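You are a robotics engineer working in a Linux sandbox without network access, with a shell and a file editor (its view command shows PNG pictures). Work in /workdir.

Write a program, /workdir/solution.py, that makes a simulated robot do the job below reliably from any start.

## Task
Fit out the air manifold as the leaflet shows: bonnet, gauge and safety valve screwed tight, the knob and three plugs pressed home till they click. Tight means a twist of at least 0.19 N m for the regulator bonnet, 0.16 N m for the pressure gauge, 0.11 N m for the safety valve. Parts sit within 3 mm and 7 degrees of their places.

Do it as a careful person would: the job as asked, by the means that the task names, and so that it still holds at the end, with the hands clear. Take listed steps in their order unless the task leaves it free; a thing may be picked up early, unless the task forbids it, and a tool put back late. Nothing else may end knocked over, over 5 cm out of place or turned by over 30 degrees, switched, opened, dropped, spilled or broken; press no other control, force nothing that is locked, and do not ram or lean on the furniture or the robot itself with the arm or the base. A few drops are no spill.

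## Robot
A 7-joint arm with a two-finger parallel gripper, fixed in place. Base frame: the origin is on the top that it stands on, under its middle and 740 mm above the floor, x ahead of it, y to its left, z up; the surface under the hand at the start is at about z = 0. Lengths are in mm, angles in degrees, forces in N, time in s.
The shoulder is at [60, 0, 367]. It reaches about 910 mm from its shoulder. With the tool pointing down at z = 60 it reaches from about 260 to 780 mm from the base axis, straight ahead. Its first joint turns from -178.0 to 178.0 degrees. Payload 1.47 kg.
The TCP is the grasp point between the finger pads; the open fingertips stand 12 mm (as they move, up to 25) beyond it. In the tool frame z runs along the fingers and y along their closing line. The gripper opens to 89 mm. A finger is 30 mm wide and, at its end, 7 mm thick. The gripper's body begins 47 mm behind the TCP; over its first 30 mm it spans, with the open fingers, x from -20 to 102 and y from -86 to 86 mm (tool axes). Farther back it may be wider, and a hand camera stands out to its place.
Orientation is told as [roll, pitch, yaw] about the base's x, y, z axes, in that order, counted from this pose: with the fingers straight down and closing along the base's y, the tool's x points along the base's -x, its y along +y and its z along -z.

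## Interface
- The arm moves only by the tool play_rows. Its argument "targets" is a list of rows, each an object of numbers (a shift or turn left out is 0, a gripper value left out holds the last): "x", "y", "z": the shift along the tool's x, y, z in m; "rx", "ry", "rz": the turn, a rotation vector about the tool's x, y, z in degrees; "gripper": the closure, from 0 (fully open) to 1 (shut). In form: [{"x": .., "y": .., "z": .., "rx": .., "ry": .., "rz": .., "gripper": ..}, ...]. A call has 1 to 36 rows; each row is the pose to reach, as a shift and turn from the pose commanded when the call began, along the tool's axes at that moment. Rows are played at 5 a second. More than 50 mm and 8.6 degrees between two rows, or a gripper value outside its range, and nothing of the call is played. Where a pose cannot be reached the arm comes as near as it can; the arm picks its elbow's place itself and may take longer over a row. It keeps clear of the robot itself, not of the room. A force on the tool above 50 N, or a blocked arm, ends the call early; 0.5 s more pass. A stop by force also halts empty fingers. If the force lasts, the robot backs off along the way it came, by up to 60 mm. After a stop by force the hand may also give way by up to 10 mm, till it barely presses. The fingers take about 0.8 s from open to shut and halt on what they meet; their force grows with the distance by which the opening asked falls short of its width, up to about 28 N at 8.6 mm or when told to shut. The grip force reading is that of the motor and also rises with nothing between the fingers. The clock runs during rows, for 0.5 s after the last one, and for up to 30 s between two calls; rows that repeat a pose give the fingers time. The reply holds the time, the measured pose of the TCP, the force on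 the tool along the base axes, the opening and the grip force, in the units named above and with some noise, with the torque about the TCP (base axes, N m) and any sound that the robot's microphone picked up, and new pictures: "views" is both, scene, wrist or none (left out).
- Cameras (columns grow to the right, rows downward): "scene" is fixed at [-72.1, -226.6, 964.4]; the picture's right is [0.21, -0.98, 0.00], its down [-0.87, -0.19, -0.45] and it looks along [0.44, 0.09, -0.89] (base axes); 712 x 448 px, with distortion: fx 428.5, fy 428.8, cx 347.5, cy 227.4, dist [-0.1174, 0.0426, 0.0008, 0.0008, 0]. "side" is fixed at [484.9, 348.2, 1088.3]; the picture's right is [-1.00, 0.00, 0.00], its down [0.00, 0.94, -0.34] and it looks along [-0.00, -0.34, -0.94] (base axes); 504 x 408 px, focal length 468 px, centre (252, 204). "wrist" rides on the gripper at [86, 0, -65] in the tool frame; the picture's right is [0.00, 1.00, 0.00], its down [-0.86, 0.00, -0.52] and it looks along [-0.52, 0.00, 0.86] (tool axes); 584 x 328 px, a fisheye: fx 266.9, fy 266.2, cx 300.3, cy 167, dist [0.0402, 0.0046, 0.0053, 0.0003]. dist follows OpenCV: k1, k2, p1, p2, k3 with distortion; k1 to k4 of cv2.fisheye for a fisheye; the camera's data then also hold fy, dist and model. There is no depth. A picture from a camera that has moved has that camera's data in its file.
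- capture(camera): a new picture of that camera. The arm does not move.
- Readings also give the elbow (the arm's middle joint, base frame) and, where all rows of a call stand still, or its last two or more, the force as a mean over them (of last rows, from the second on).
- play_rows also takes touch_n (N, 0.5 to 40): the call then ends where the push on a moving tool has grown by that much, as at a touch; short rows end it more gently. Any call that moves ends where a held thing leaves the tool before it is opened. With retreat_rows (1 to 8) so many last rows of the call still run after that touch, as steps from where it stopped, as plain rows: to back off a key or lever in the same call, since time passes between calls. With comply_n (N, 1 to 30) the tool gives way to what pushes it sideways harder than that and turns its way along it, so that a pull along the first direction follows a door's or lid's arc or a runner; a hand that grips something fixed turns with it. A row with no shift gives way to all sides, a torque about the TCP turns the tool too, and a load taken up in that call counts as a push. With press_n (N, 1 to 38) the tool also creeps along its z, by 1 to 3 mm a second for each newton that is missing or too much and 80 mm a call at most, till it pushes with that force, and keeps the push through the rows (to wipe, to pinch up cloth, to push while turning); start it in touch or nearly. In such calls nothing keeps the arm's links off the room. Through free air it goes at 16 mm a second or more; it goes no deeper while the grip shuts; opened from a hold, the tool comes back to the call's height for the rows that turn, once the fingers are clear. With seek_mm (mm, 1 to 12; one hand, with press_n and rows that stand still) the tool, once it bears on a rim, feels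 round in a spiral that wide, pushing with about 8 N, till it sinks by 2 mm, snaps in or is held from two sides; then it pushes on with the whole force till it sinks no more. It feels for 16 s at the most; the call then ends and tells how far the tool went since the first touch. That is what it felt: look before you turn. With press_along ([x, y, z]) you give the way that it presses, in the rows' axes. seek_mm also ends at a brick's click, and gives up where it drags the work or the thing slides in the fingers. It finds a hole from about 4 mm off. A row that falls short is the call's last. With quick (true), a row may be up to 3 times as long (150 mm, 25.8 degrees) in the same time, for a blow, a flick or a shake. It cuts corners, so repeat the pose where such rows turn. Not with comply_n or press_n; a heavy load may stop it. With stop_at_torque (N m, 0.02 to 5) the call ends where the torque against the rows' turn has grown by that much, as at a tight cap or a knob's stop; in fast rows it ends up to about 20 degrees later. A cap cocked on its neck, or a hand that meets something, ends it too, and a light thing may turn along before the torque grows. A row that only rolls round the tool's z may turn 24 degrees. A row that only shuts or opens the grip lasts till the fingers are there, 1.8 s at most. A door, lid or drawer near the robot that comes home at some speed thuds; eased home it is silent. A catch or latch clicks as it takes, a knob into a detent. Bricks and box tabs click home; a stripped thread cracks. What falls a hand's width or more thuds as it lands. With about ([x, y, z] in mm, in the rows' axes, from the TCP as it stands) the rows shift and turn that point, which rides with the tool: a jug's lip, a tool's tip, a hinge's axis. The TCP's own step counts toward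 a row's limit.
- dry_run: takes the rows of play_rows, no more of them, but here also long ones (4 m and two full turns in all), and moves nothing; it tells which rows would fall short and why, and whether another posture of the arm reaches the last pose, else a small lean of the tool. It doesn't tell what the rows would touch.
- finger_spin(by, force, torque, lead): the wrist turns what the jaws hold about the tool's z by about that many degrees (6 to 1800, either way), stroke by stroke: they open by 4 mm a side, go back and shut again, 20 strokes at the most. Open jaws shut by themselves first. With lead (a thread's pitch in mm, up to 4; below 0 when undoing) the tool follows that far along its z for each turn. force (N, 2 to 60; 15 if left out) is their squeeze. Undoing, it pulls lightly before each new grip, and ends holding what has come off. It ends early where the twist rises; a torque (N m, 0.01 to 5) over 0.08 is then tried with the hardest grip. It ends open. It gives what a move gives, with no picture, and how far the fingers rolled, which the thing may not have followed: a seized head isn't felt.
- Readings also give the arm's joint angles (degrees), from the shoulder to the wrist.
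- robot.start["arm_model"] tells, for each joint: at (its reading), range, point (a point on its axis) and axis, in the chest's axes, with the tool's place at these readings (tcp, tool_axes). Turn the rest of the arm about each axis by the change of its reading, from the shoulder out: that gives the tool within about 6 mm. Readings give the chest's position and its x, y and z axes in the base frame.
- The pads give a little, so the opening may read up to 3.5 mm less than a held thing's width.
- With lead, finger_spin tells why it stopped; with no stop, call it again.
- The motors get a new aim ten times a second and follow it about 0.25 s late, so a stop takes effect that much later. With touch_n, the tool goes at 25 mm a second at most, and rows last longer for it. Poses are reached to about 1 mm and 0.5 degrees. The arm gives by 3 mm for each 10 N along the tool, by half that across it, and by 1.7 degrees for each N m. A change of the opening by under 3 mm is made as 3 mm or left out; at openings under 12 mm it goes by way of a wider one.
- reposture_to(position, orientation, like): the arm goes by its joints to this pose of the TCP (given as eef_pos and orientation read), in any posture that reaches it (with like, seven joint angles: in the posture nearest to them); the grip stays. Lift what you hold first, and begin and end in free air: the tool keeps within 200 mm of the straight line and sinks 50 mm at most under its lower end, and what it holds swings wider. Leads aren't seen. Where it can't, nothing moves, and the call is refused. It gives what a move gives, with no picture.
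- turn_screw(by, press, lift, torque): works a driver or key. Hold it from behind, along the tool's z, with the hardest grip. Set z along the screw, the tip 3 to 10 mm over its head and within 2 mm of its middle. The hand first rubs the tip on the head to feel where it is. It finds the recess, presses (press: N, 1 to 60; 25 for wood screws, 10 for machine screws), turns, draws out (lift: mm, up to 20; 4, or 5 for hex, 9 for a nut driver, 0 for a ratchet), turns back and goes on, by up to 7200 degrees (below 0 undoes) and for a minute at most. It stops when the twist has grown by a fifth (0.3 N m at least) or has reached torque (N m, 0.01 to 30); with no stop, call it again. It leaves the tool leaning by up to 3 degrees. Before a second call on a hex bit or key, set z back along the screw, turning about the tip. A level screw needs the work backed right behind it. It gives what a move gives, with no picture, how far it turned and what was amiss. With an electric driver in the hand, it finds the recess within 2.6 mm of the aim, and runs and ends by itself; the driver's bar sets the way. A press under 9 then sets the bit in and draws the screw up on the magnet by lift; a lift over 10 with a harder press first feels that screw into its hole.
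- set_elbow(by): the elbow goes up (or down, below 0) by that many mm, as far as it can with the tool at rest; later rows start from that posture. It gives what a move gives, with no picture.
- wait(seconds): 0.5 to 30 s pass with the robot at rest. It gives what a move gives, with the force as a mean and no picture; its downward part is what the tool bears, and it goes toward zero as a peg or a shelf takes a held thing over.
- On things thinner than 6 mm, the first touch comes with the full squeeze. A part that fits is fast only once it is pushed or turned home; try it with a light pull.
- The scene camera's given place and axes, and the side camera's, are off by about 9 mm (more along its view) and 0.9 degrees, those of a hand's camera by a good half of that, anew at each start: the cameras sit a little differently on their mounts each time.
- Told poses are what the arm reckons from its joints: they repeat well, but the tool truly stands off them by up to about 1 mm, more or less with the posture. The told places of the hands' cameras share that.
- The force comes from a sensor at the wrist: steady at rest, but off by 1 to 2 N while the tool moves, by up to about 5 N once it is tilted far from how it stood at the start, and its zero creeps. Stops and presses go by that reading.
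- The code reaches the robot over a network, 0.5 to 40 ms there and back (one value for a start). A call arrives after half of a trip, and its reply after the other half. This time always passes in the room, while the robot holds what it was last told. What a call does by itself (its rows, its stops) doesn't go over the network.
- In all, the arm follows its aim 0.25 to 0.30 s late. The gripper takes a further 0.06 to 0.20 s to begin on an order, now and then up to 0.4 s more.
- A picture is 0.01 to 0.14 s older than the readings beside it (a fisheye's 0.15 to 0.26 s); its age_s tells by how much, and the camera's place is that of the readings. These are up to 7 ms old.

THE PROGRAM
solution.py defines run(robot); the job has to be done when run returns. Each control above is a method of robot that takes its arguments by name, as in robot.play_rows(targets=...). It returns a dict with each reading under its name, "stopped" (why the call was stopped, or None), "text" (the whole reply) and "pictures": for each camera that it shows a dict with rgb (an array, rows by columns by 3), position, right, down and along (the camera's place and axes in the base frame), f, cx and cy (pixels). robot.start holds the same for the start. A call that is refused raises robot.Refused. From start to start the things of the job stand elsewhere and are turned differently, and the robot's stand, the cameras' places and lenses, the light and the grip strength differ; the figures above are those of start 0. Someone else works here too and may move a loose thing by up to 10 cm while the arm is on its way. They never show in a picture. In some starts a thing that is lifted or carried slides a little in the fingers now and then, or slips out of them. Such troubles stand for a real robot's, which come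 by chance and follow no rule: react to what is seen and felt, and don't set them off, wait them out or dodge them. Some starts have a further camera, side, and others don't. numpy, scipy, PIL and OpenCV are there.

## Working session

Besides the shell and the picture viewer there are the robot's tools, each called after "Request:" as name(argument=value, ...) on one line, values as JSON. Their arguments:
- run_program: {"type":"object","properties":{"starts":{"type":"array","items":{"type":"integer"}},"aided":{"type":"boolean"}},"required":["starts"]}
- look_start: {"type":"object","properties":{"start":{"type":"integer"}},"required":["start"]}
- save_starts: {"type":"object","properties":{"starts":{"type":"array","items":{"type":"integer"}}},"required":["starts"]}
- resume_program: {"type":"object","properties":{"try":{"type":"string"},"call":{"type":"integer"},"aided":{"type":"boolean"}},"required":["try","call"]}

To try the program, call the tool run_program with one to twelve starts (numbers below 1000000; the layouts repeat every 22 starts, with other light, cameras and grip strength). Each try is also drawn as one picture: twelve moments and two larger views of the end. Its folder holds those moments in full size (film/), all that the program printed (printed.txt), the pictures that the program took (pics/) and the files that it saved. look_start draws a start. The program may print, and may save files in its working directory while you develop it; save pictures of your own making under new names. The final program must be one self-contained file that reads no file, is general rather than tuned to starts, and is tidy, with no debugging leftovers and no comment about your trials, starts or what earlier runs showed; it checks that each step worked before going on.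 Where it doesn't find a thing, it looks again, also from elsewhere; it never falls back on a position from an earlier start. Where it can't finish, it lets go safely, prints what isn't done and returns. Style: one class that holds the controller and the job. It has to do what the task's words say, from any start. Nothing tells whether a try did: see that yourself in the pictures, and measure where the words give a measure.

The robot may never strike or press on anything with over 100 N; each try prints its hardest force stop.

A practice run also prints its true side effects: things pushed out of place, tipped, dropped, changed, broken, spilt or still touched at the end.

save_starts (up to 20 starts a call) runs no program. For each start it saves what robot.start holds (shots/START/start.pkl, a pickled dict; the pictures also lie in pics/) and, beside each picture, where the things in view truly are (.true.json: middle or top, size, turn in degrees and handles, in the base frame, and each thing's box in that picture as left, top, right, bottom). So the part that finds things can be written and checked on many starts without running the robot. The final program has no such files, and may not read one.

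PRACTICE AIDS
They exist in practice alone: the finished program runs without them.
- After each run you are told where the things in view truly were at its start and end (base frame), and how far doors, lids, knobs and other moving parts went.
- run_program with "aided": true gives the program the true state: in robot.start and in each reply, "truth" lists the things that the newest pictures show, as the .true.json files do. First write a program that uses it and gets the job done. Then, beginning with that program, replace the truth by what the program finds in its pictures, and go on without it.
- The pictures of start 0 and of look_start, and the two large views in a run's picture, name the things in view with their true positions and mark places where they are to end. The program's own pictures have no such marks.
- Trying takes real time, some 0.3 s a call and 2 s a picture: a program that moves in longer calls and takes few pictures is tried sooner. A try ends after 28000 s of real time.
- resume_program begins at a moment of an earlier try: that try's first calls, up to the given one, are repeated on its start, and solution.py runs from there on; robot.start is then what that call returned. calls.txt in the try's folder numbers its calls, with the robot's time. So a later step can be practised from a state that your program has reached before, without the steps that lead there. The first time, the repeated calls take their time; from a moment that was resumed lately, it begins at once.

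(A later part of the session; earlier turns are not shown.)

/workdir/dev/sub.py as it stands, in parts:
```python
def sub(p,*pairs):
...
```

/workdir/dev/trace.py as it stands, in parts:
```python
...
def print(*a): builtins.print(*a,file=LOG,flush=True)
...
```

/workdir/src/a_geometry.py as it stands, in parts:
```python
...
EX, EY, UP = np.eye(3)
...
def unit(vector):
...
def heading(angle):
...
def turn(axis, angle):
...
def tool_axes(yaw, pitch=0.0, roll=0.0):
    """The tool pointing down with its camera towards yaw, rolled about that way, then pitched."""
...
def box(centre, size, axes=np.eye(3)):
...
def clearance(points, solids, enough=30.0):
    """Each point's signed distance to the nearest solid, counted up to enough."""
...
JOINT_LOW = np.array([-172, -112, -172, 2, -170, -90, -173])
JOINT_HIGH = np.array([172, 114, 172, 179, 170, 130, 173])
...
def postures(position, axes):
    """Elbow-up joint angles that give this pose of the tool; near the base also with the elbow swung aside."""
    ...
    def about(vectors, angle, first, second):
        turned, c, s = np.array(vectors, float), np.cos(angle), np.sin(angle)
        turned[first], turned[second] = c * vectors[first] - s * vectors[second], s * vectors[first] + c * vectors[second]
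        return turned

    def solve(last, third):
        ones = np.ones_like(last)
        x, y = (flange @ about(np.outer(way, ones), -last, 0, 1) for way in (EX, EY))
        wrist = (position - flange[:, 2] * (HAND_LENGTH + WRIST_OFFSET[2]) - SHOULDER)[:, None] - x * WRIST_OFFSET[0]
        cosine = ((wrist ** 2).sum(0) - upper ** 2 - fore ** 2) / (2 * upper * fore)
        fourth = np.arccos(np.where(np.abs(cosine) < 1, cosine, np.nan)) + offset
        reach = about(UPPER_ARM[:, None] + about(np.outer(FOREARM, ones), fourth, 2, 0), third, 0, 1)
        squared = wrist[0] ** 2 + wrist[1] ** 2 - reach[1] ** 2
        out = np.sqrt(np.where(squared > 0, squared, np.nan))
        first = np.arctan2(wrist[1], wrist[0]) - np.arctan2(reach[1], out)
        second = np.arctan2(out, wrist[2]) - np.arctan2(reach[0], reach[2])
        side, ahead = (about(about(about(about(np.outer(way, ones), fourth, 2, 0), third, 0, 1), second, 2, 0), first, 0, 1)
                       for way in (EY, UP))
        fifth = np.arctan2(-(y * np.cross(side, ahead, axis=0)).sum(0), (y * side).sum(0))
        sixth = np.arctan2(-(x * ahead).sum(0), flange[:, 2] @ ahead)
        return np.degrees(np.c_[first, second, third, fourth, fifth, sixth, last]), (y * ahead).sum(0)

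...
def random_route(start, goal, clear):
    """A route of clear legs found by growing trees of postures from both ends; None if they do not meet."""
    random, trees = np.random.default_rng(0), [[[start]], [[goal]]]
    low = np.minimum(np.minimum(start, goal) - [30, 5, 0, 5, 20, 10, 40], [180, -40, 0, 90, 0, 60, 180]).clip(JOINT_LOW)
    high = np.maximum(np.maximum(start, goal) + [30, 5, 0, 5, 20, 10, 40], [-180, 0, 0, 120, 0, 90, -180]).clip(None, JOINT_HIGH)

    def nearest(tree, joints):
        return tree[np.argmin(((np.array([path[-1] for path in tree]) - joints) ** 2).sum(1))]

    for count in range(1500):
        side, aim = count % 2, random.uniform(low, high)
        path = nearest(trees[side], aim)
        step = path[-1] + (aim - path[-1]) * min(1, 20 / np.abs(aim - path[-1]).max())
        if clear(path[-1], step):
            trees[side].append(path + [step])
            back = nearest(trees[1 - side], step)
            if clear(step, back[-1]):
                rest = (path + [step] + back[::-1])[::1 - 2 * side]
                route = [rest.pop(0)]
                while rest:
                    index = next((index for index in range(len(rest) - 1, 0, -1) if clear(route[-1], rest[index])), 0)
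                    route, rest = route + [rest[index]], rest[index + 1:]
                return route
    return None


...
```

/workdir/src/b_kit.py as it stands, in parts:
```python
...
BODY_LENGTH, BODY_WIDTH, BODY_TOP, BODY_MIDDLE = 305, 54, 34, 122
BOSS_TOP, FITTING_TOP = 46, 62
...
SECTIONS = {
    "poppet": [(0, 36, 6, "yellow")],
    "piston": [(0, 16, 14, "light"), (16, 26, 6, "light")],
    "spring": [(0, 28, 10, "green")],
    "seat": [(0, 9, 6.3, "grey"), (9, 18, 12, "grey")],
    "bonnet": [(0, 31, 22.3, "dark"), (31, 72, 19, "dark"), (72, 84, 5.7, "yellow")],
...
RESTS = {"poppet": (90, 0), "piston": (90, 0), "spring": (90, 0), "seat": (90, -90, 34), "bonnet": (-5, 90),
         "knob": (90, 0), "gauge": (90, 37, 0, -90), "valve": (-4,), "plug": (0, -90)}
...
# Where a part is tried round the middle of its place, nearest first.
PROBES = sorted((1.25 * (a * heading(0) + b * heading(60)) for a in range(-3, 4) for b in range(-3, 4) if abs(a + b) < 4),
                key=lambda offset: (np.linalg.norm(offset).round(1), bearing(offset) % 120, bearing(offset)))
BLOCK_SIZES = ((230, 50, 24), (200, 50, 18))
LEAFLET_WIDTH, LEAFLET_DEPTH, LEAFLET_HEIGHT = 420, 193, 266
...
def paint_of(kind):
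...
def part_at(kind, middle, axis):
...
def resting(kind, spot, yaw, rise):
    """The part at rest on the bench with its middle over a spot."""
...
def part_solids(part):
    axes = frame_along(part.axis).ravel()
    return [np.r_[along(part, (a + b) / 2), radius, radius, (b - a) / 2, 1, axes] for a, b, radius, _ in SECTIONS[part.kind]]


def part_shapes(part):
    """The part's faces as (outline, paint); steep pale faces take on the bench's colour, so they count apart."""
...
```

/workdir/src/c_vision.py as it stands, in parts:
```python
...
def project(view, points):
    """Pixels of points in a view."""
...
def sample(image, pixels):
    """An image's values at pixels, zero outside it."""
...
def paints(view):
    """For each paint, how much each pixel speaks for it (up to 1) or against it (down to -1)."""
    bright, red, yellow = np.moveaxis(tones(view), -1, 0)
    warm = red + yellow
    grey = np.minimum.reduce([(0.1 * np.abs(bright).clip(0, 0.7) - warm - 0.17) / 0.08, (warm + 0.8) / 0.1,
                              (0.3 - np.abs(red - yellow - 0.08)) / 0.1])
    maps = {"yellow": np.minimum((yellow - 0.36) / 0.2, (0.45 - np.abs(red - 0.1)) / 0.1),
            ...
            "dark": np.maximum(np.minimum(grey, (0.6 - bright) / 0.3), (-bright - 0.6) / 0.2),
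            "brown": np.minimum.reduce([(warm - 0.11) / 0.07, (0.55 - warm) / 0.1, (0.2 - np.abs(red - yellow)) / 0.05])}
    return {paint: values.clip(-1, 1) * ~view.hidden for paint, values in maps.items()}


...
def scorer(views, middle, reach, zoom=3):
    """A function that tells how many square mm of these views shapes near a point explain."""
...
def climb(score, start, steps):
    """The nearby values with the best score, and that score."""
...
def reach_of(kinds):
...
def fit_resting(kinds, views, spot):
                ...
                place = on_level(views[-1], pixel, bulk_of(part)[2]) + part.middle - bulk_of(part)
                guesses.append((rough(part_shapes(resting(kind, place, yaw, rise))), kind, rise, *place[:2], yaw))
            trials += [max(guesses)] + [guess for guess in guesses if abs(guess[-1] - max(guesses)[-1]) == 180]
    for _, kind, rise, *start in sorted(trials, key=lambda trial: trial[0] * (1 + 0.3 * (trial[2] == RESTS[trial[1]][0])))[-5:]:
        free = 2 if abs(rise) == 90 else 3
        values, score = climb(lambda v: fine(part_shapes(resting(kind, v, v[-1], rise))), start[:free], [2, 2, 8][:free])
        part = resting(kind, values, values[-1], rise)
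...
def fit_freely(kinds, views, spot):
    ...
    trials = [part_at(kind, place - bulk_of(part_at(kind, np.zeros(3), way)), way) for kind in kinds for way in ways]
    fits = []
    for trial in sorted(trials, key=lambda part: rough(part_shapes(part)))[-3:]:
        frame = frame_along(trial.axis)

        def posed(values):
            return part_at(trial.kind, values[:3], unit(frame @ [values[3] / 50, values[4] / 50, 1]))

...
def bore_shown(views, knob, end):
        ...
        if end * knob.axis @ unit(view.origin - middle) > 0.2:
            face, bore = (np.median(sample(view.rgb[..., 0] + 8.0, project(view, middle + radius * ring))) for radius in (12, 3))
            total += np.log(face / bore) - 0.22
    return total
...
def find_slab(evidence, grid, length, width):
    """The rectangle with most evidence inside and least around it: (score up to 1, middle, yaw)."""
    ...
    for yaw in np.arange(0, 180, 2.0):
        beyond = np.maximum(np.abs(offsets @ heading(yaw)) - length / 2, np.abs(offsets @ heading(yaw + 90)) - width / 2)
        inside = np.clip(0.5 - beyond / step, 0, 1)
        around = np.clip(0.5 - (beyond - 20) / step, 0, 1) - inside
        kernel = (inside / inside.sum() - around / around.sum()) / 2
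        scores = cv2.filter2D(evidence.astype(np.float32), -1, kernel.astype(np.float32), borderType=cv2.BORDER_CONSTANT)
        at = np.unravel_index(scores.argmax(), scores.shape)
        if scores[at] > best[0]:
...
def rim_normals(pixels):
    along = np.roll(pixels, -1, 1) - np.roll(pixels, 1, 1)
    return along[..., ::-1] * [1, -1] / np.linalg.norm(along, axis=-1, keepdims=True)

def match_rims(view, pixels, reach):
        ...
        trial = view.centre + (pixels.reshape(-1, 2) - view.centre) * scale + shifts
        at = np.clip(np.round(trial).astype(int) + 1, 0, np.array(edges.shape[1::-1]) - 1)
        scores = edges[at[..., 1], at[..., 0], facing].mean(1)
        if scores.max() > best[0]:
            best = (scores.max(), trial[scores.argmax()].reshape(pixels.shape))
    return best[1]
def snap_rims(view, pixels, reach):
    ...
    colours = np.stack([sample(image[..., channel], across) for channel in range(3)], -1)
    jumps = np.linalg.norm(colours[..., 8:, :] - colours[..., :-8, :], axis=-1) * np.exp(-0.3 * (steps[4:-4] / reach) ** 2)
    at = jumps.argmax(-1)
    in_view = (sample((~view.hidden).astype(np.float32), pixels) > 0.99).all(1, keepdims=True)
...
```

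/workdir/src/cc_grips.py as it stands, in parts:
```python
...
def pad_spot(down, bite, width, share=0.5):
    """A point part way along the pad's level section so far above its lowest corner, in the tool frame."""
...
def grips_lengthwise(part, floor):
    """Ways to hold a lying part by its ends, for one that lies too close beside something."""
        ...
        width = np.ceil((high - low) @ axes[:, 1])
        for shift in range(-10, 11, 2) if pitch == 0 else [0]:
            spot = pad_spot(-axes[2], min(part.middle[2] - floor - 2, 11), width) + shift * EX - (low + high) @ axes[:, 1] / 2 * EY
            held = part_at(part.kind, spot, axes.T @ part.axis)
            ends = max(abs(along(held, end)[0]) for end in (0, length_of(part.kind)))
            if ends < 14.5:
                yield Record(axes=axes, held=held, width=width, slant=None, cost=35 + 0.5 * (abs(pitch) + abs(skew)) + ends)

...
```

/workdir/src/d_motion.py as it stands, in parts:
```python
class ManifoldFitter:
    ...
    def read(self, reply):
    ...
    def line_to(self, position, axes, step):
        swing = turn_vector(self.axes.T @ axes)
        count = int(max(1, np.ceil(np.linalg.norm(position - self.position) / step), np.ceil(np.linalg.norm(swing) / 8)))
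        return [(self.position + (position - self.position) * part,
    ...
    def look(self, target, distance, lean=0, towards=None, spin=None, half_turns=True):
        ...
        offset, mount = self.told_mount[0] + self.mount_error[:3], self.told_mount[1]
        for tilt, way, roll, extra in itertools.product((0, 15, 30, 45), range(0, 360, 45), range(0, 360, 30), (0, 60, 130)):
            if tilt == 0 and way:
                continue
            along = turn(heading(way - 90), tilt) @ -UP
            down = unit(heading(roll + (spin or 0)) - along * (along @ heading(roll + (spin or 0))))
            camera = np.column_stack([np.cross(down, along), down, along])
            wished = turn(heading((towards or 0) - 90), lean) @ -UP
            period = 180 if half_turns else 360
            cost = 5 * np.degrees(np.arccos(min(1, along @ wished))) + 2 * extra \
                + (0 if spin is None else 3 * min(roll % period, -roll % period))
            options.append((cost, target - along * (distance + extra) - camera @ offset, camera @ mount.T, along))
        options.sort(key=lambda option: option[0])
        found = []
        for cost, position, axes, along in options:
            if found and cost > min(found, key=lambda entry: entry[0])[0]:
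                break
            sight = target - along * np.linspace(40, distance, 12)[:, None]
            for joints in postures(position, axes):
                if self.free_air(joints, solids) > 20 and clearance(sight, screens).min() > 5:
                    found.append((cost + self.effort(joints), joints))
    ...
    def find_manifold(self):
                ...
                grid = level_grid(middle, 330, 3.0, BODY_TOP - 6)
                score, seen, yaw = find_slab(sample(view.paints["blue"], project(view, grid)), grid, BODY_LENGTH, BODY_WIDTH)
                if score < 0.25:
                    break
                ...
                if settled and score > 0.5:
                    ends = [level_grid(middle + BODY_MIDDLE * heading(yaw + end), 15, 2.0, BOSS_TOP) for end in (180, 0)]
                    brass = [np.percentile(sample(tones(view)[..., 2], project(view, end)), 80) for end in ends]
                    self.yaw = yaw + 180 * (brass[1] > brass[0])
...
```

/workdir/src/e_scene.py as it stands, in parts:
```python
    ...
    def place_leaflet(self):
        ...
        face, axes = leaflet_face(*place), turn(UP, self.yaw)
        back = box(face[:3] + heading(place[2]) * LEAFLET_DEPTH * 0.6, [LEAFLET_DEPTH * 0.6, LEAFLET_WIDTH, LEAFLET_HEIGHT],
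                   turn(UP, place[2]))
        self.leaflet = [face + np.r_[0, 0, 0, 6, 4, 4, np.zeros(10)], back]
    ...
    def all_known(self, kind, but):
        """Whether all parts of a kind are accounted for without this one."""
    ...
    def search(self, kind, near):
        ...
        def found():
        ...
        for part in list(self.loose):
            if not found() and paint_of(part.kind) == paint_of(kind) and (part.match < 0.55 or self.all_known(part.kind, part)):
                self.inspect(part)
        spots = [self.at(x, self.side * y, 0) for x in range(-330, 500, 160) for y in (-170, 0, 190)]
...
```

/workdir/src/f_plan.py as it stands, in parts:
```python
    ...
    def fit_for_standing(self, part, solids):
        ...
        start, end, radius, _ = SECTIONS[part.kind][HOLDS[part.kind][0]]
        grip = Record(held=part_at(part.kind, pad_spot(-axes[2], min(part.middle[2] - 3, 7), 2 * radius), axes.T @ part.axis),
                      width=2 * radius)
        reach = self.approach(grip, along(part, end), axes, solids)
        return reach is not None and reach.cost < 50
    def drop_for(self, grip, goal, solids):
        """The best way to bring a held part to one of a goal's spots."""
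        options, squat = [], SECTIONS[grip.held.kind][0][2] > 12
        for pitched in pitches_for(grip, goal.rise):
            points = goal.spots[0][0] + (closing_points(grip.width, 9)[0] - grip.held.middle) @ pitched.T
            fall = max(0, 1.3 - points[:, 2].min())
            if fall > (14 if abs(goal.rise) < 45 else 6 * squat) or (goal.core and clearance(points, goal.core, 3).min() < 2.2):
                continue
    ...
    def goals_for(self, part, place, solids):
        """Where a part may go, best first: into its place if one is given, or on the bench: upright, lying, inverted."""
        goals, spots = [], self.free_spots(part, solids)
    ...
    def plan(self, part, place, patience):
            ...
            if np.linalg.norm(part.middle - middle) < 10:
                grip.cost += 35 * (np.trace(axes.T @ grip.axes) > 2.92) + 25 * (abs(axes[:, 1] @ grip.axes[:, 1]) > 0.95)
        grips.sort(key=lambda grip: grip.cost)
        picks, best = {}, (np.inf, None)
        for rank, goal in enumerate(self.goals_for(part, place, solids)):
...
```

```bash
cd /workdir; cp solution.py /tmp/before_tidy.py; python3 - <<'E'
import sys,re; sys.path.insert(0,'dev')
from sub import *
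sub('src/a_geometry.py',
("        turned[first], turned[second] = c * vectors[first] - s * vectors[second], s * vectors[first] + c * vectors[second]\n",
 "        turned[first] = c * vectors[first] - s * vectors[second]\n        turned[second] = s * vectors[first] + c * vectors[second]\n"),
("""        side, ahead = (about(about(about(about(np.outer(way, ones), fourth, 2, 0), third, 0, 1), second, 2, 0), first, 0, 1)
                       for way in (EY, UP))
""","""        side, ahead = np.outer(EY, ones), np.outer(UP, ones)
        for joint in [(fourth, 2, 0), (third, 0, 1), (second, 2, 0), (first, 0, 1)]:
            side, ahead = about(side, *joint), about(ahead, *joint)
"""),
("""    low = np.minimum(np.minimum(start, goal) - [30, 5, 0, 5, 20, 10, 40], [180, -40, 0, 90, 0, 60, 180]).clip(JOINT_LOW)
    high = np.maximum(np.maximum(start, goal) + [30, 5, 0, 5, 20, 10, 40], [-180, 0, 0, 120, 0, 90, -180]).clip(None, JOINT_HIGH)
""","""    spread = np.array([30, 5, 0, 5, 20, 10, 40])
    low = np.minimum(np.minimum(start, goal) - spread, [180, -40, 0, 90, 0, 60, 180]).clip(JOINT_LOW)
    high = np.maximum(np.maximum(start, goal) + spread, [-180, 0, 0, 120, 0, 90, -180]).clip(None, JOINT_HIGH)
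"""))
sub('src/b_kit.py',
("""PROBES = sorted((1.25 * (a * heading(0) + b * heading(60)) for a in range(-3, 4) for b in range(-3, 4) if abs(a + b) < 4),
""","""PROBES = sorted((1.25 * (a * heading(0) + b * heading(60))
                 for a in range(-3, 4) for b in range(-3, 4) if abs(a + b) < 4),
"""),
("    return [np.r_[along(part, (a + b) / 2), radius, radius, (b - a) / 2, 1, axes] for a, b, radius, _ in SECTIONS[part.kind]]",
 "    return [np.r_[along(part, (a + b) / 2), radius, radius, (b - a) / 2, 1, axes]\n            for a, b, radius, _ in SECTIONS[part.kind]]"))
sub('src/c_vision.py',
("""(0.55 - warm) / 0.1, (0.2 - np.abs(red - yellow)) / 0.05])}""","""(0.55 - warm) / 0.1,
                                        (0.2 - np.abs(red - yellow)) / 0.05])}"""),
("""    for _, kind, rise, *start in sorted(trials, key=lambda trial: trial[0] * (1 + 0.3 * (trial[2] == RESTS[trial[1]][0])))[-5:]:
""","""    trials.sort(key=lambda trial: trial[0] * (1 + 0.3 * (trial[2] == RESTS[trial[1]][0])))
    for _, kind, rise, *start in trials[-5:]:
"""),
("""rise))), start[:free], [2, 2, 8][:free])""","""rise))),
                              start[:free], [2, 2, 8][:free])"""),
("""project(view, middle + radius * ring))) for radius in (12, 3))""","""project(view, middle + radius * ring)))
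                          for radius in (12, 3))"""),
("""- length / 2, np.abs(offsets @ heading(yaw + 90)) - width / 2)""","""- length / 2,
                            np.abs(offsets @ heading(yaw + 90)) - width / 2)"""),
("""kernel.astype(np.float32), borderType=cv2.BORDER_CONSTANT)""","""kernel.astype(np.float32),
                              borderType=cv2.BORDER_CONSTANT)"""),
("""    jumps = np.linalg.norm(colours[..., 8:, :] - colours[..., :-8, :], axis=-1) * np.exp(-0.3 * (steps[4:-4] / reach) ** 2)
""","""    nearness = np.exp(-0.3 * (steps[4:-4] / reach) ** 2)
    jumps = np.linalg.norm(colours[..., 8:, :] - colours[..., :-8, :], axis=-1) * nearness
"""),
("""    along = np.roll(pixels, -1, 1) - np.roll(pixels, 1, 1)
    return along[..., ::-1] * [1, -1] / np.linalg.norm(along, axis=-1, keepdims=True)""",
"""    tangents = np.roll(pixels, -1, 1) - np.roll(pixels, 1, 1)
    return tangents[..., ::-1] * [1, -1] / np.linalg.norm(tangents, axis=-1, keepdims=True)"""))
s=open('src/c_vision.py').read(); s=re.sub(r'\btrials\b','seeds',s); s=re.sub(r'\btrial = view','moved = view',s)
s=s.replace('np.round(trial)','np.round(moved)').replace('trial[scores.argmax()]','moved[scores.argmax()]'); s=re.sub(r'\btrial\b','seed',s); open('src/c_vision.py','w').write(s)
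sub('src/cc_grips.py',
("""        for shift in range(-10, 11, 2) if pitch == 0 else [0]:
            spot = pad_spot(-axes[2], min(part.middle[2] - floor - 2, 11), width) + shift * EX - (low + high) @ axes[:, 1] / 2 * EY
            held = part_at(part.kind, spot, axes.T @ part.axis)
""","""        spot = pad_spot(-axes[2], min(part.middle[2] - floor - 2, 11), width) - (low + high) @ axes[:, 1] / 2 * EY
        for shift in range(-10, 11, 2) if pitch == 0 else [0]:
            held = part_at(part.kind, spot + shift * EX, axes.T @ part.axis)
"""),
("""                yield Record(axes=axes, held=held, width=width, slant=None, cost=35 + 0.5 * (abs(pitch) + abs(skew)) + ends)""",
"""                cost = 35 + 0.5 * (abs(pitch) + abs(skew)) + ends
                yield Record(axes=axes, held=held, width=width, slant=None, cost=cost)"""))
sub('src/d_motion.py',
("count = int(max(1, np.ceil(np.linalg.norm(position - self.position) / step), np.ceil(np.linalg.norm(swing) / 8)))",
 "count = int(np.ceil(max(1, np.linalg.norm(position - self.position) / step, np.linalg.norm(swing) / 8)))"),
("""        for tilt, way, roll, extra in itertools.product((0, 15, 30, 45), range(0, 360, 45), range(0, 360, 30), (0, 60, 130)):
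            if tilt == 0 and way:
                continue
            along = turn(heading(way - 90), tilt) @ -UP
            down = unit(heading(roll + (spin or 0)) - along * (along @ heading(roll + (spin or 0))))
            camera = np.column_stack([np.cross(down, along), down, along])
            wished = turn(heading((towards or 0) - 90), lean) @ -UP
            period = 180 if half_turns else 360
            cost = 5 * np.degrees(np.arccos(min(1, along @ wished))) + 2 * extra \\
                + (0 if spin is None else 3 * min(roll % period, -roll % period))
            options.append((cost, target - along * (distance + extra) - camera @ offset, camera @ mount.T, along))
""","""        wished, period = turn(heading((towards or 0) - 90), lean) @ -UP, 180 if half_turns else 360
        leans = [(0, 0), *itertools.product((15, 30, 45), range(0, 360, 45))]
        for (tilt, way), roll, extra in itertools.product(leans, range(0, 360, 30), (0, 60, 130)):
            ahead = turn(heading(way - 90), tilt) @ -UP
            down = unit(heading(roll + (spin or 0)) - ahead * (ahead @ heading(roll + (spin or 0))))
            camera = np.column_stack([np.cross(down, ahead), down, ahead])
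            cost = 5 * np.degrees(np.arccos(min(1, ahead @ wished))) + 2 * extra \\
                + (0 if spin is None else 3 * min(roll % period, -roll % period))
            options.append((cost, target - ahead * (distance + extra) - camera @ offset, camera @ mount.T, ahead))
"""),
("        for cost, position, axes, along in options:","        for cost, position, axes, ahead in options:"),
("            sight = target - along * np.linspace(40, distance, 12)[:, None]","            line = target - ahead * np.linspace(40, distance, 12)[:, None]"),
("clearance(sight, screens)","clearance(line, screens)"),
("""                score, seen, yaw = find_slab(sample(view.paints["blue"], project(view, grid)), grid, BODY_LENGTH, BODY_WIDTH)
""","""                evidence = sample(view.paints["blue"], project(view, grid))
                score, seen, yaw = find_slab(evidence, grid, BODY_LENGTH, BODY_WIDTH)
"""),
("""15, 2.0, BOSS_TOP) for end in (180, 0)]""","""15, 2.0, BOSS_TOP)
                            for end in (180, 0)]"""))
sub('src/e_scene.py',
("""        back = box(face[:3] + heading(place[2]) * LEAFLET_DEPTH * 0.6, [LEAFLET_DEPTH * 0.6, LEAFLET_WIDTH, LEAFLET_HEIGHT],
                   turn(UP, place[2]))""","""        back = box(face[:3] + heading(place[2]) * LEAFLET_DEPTH * 0.6,
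                   [LEAFLET_DEPTH * 0.6, LEAFLET_WIDTH, LEAFLET_HEIGHT], turn(UP, place[2]))"""),
("""            if not found() and paint_of(part.kind) == paint_of(kind) and (part.match < 0.55 or self.all_known(part.kind, part)):
""","""            doubtful = part.match < 0.55 or self.all_known(part.kind, part)
            if doubtful and not found() and paint_of(part.kind) == paint_of(kind):
"""))
sub('src/f_plan.py',
("""        grip = Record(held=part_at(part.kind, pad_spot(-axes[2], min(part.middle[2] - 3, 7), 2 * radius), axes.T @ part.axis),
                      width=2 * radius)
""","""        spot = pad_spot(-axes[2], min(part.middle[2] - 3, 7), 2 * radius)
        grip = Record(held=part_at(part.kind, spot, axes.T @ part.axis), width=2 * radius)
"""),
("""        options, squat = [], SECTIONS[grip.held.kind][0][2] > 12
""","""        options, squat = [], SECTIONS[grip.held.kind][0][2] > 12
        longest_fall = 14 if abs(goal.rise) < 45 else 6 * squat
"""),
("if fall > (14 if abs(goal.rise) < 45 else 6 * squat) or","if fall > longest_fall or"),
("Where a part may go, best first: into its place if one is given, or on the bench: upright, lying, inverted.","Where a part may go, best first: into its place if given, or on the bench upright, lying or inverted."),
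("""                grip.cost += 35 * (np.trace(axes.T @ grip.axes) > 2.92) + 25 * (abs(axes[:, 1] @ grip.axes[:, 1]) > 0.95)
""","""                grip.cost += 35 * (np.trace(axes.T @ grip.axes) > 2.92)
                grip.cost += 25 * (abs(axes[:, 1] @ grip.axes[:, 1]) > 0.95)
"""))
sub('src/g_hands.py',
("""        fits = []
        for views in ([view], part.views + [view]):
            score = scorer(views, part.middle, reach_of([part.kind]))
            fits.append(climb(lambda v: score(part_shapes(part_at(part.kind, part.middle + [*v[:2], 0], turn(UP, v[2]) @ part.axis))),
                              np.zeros(3), [1, 1, 3])[0])
""","""
        def shifted(values):
            return part_shapes(part_at(part.kind, part.middle + [*values[:2], 0], turn(UP, values[2]) @ part.axis))

        fits = []
        for views in ([view], part.views + [view]):
            score = scorer(views, part.middle, reach_of([part.kind]))
            fits.append(climb(lambda values: score(shifted(values)), np.zeros(3), [1, 1, 3])[0])
"""))
E
./mk.sh; awk 'length>120{print FILENAME":"FNR": "$0}' src/*.py; grep -n "trial" solution.py; python3 - <<'E'
import importlib.util,numpy as np
def load(p):
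    s=importlib.util.spec_from_file_location('m',p); m=importlib.util.module_from_spec(s); s.loader.exec_module(m); return m
a,b=load('/tmp/before_tidy.py'),load('/workdir/solution.py'); r=np.random.default_rng(0)
for _ in range(200):
    p=r.uniform([100,-500,20],[700,500,400]); ax=a.tool_axes(r.uniform(0,360),r.uniform(-50,50))
    assert np.allclose(a.postures(p,ax),b.postures(p,ax))
part=a.resting('plug',[400,0],20,0)
A,B=list(a.grips_lengthwise(part,0)),list(b.grips_lengthwise(part,0)); assert len(A)==len(B) and all(np.allclose(x.held.middle,y.held.middle) and abs(x.cost-y.cost)<1e-9 for x,y in zip(A,B))
assert np.allclose(a.PROBES,b.PROBES); print('same')
E
python3 /tmp/b2.py | tail -2; rm -rf __pycache__; tail -5 solution.py
```

```text
same
plug [372.14 129.5   42.96] [ 0.55  0.82 -0.16] 0.6931882605921844
-90 18 [377.59 137.59  62.46] [ 25.26   6.72   0.   147.45  -8.44  34.09 156.55] [358.51 324.83  29.82]
            self.move(self.position + 60 * UP)


def run(robot):
    ManifoldFitter(robot).run()
```

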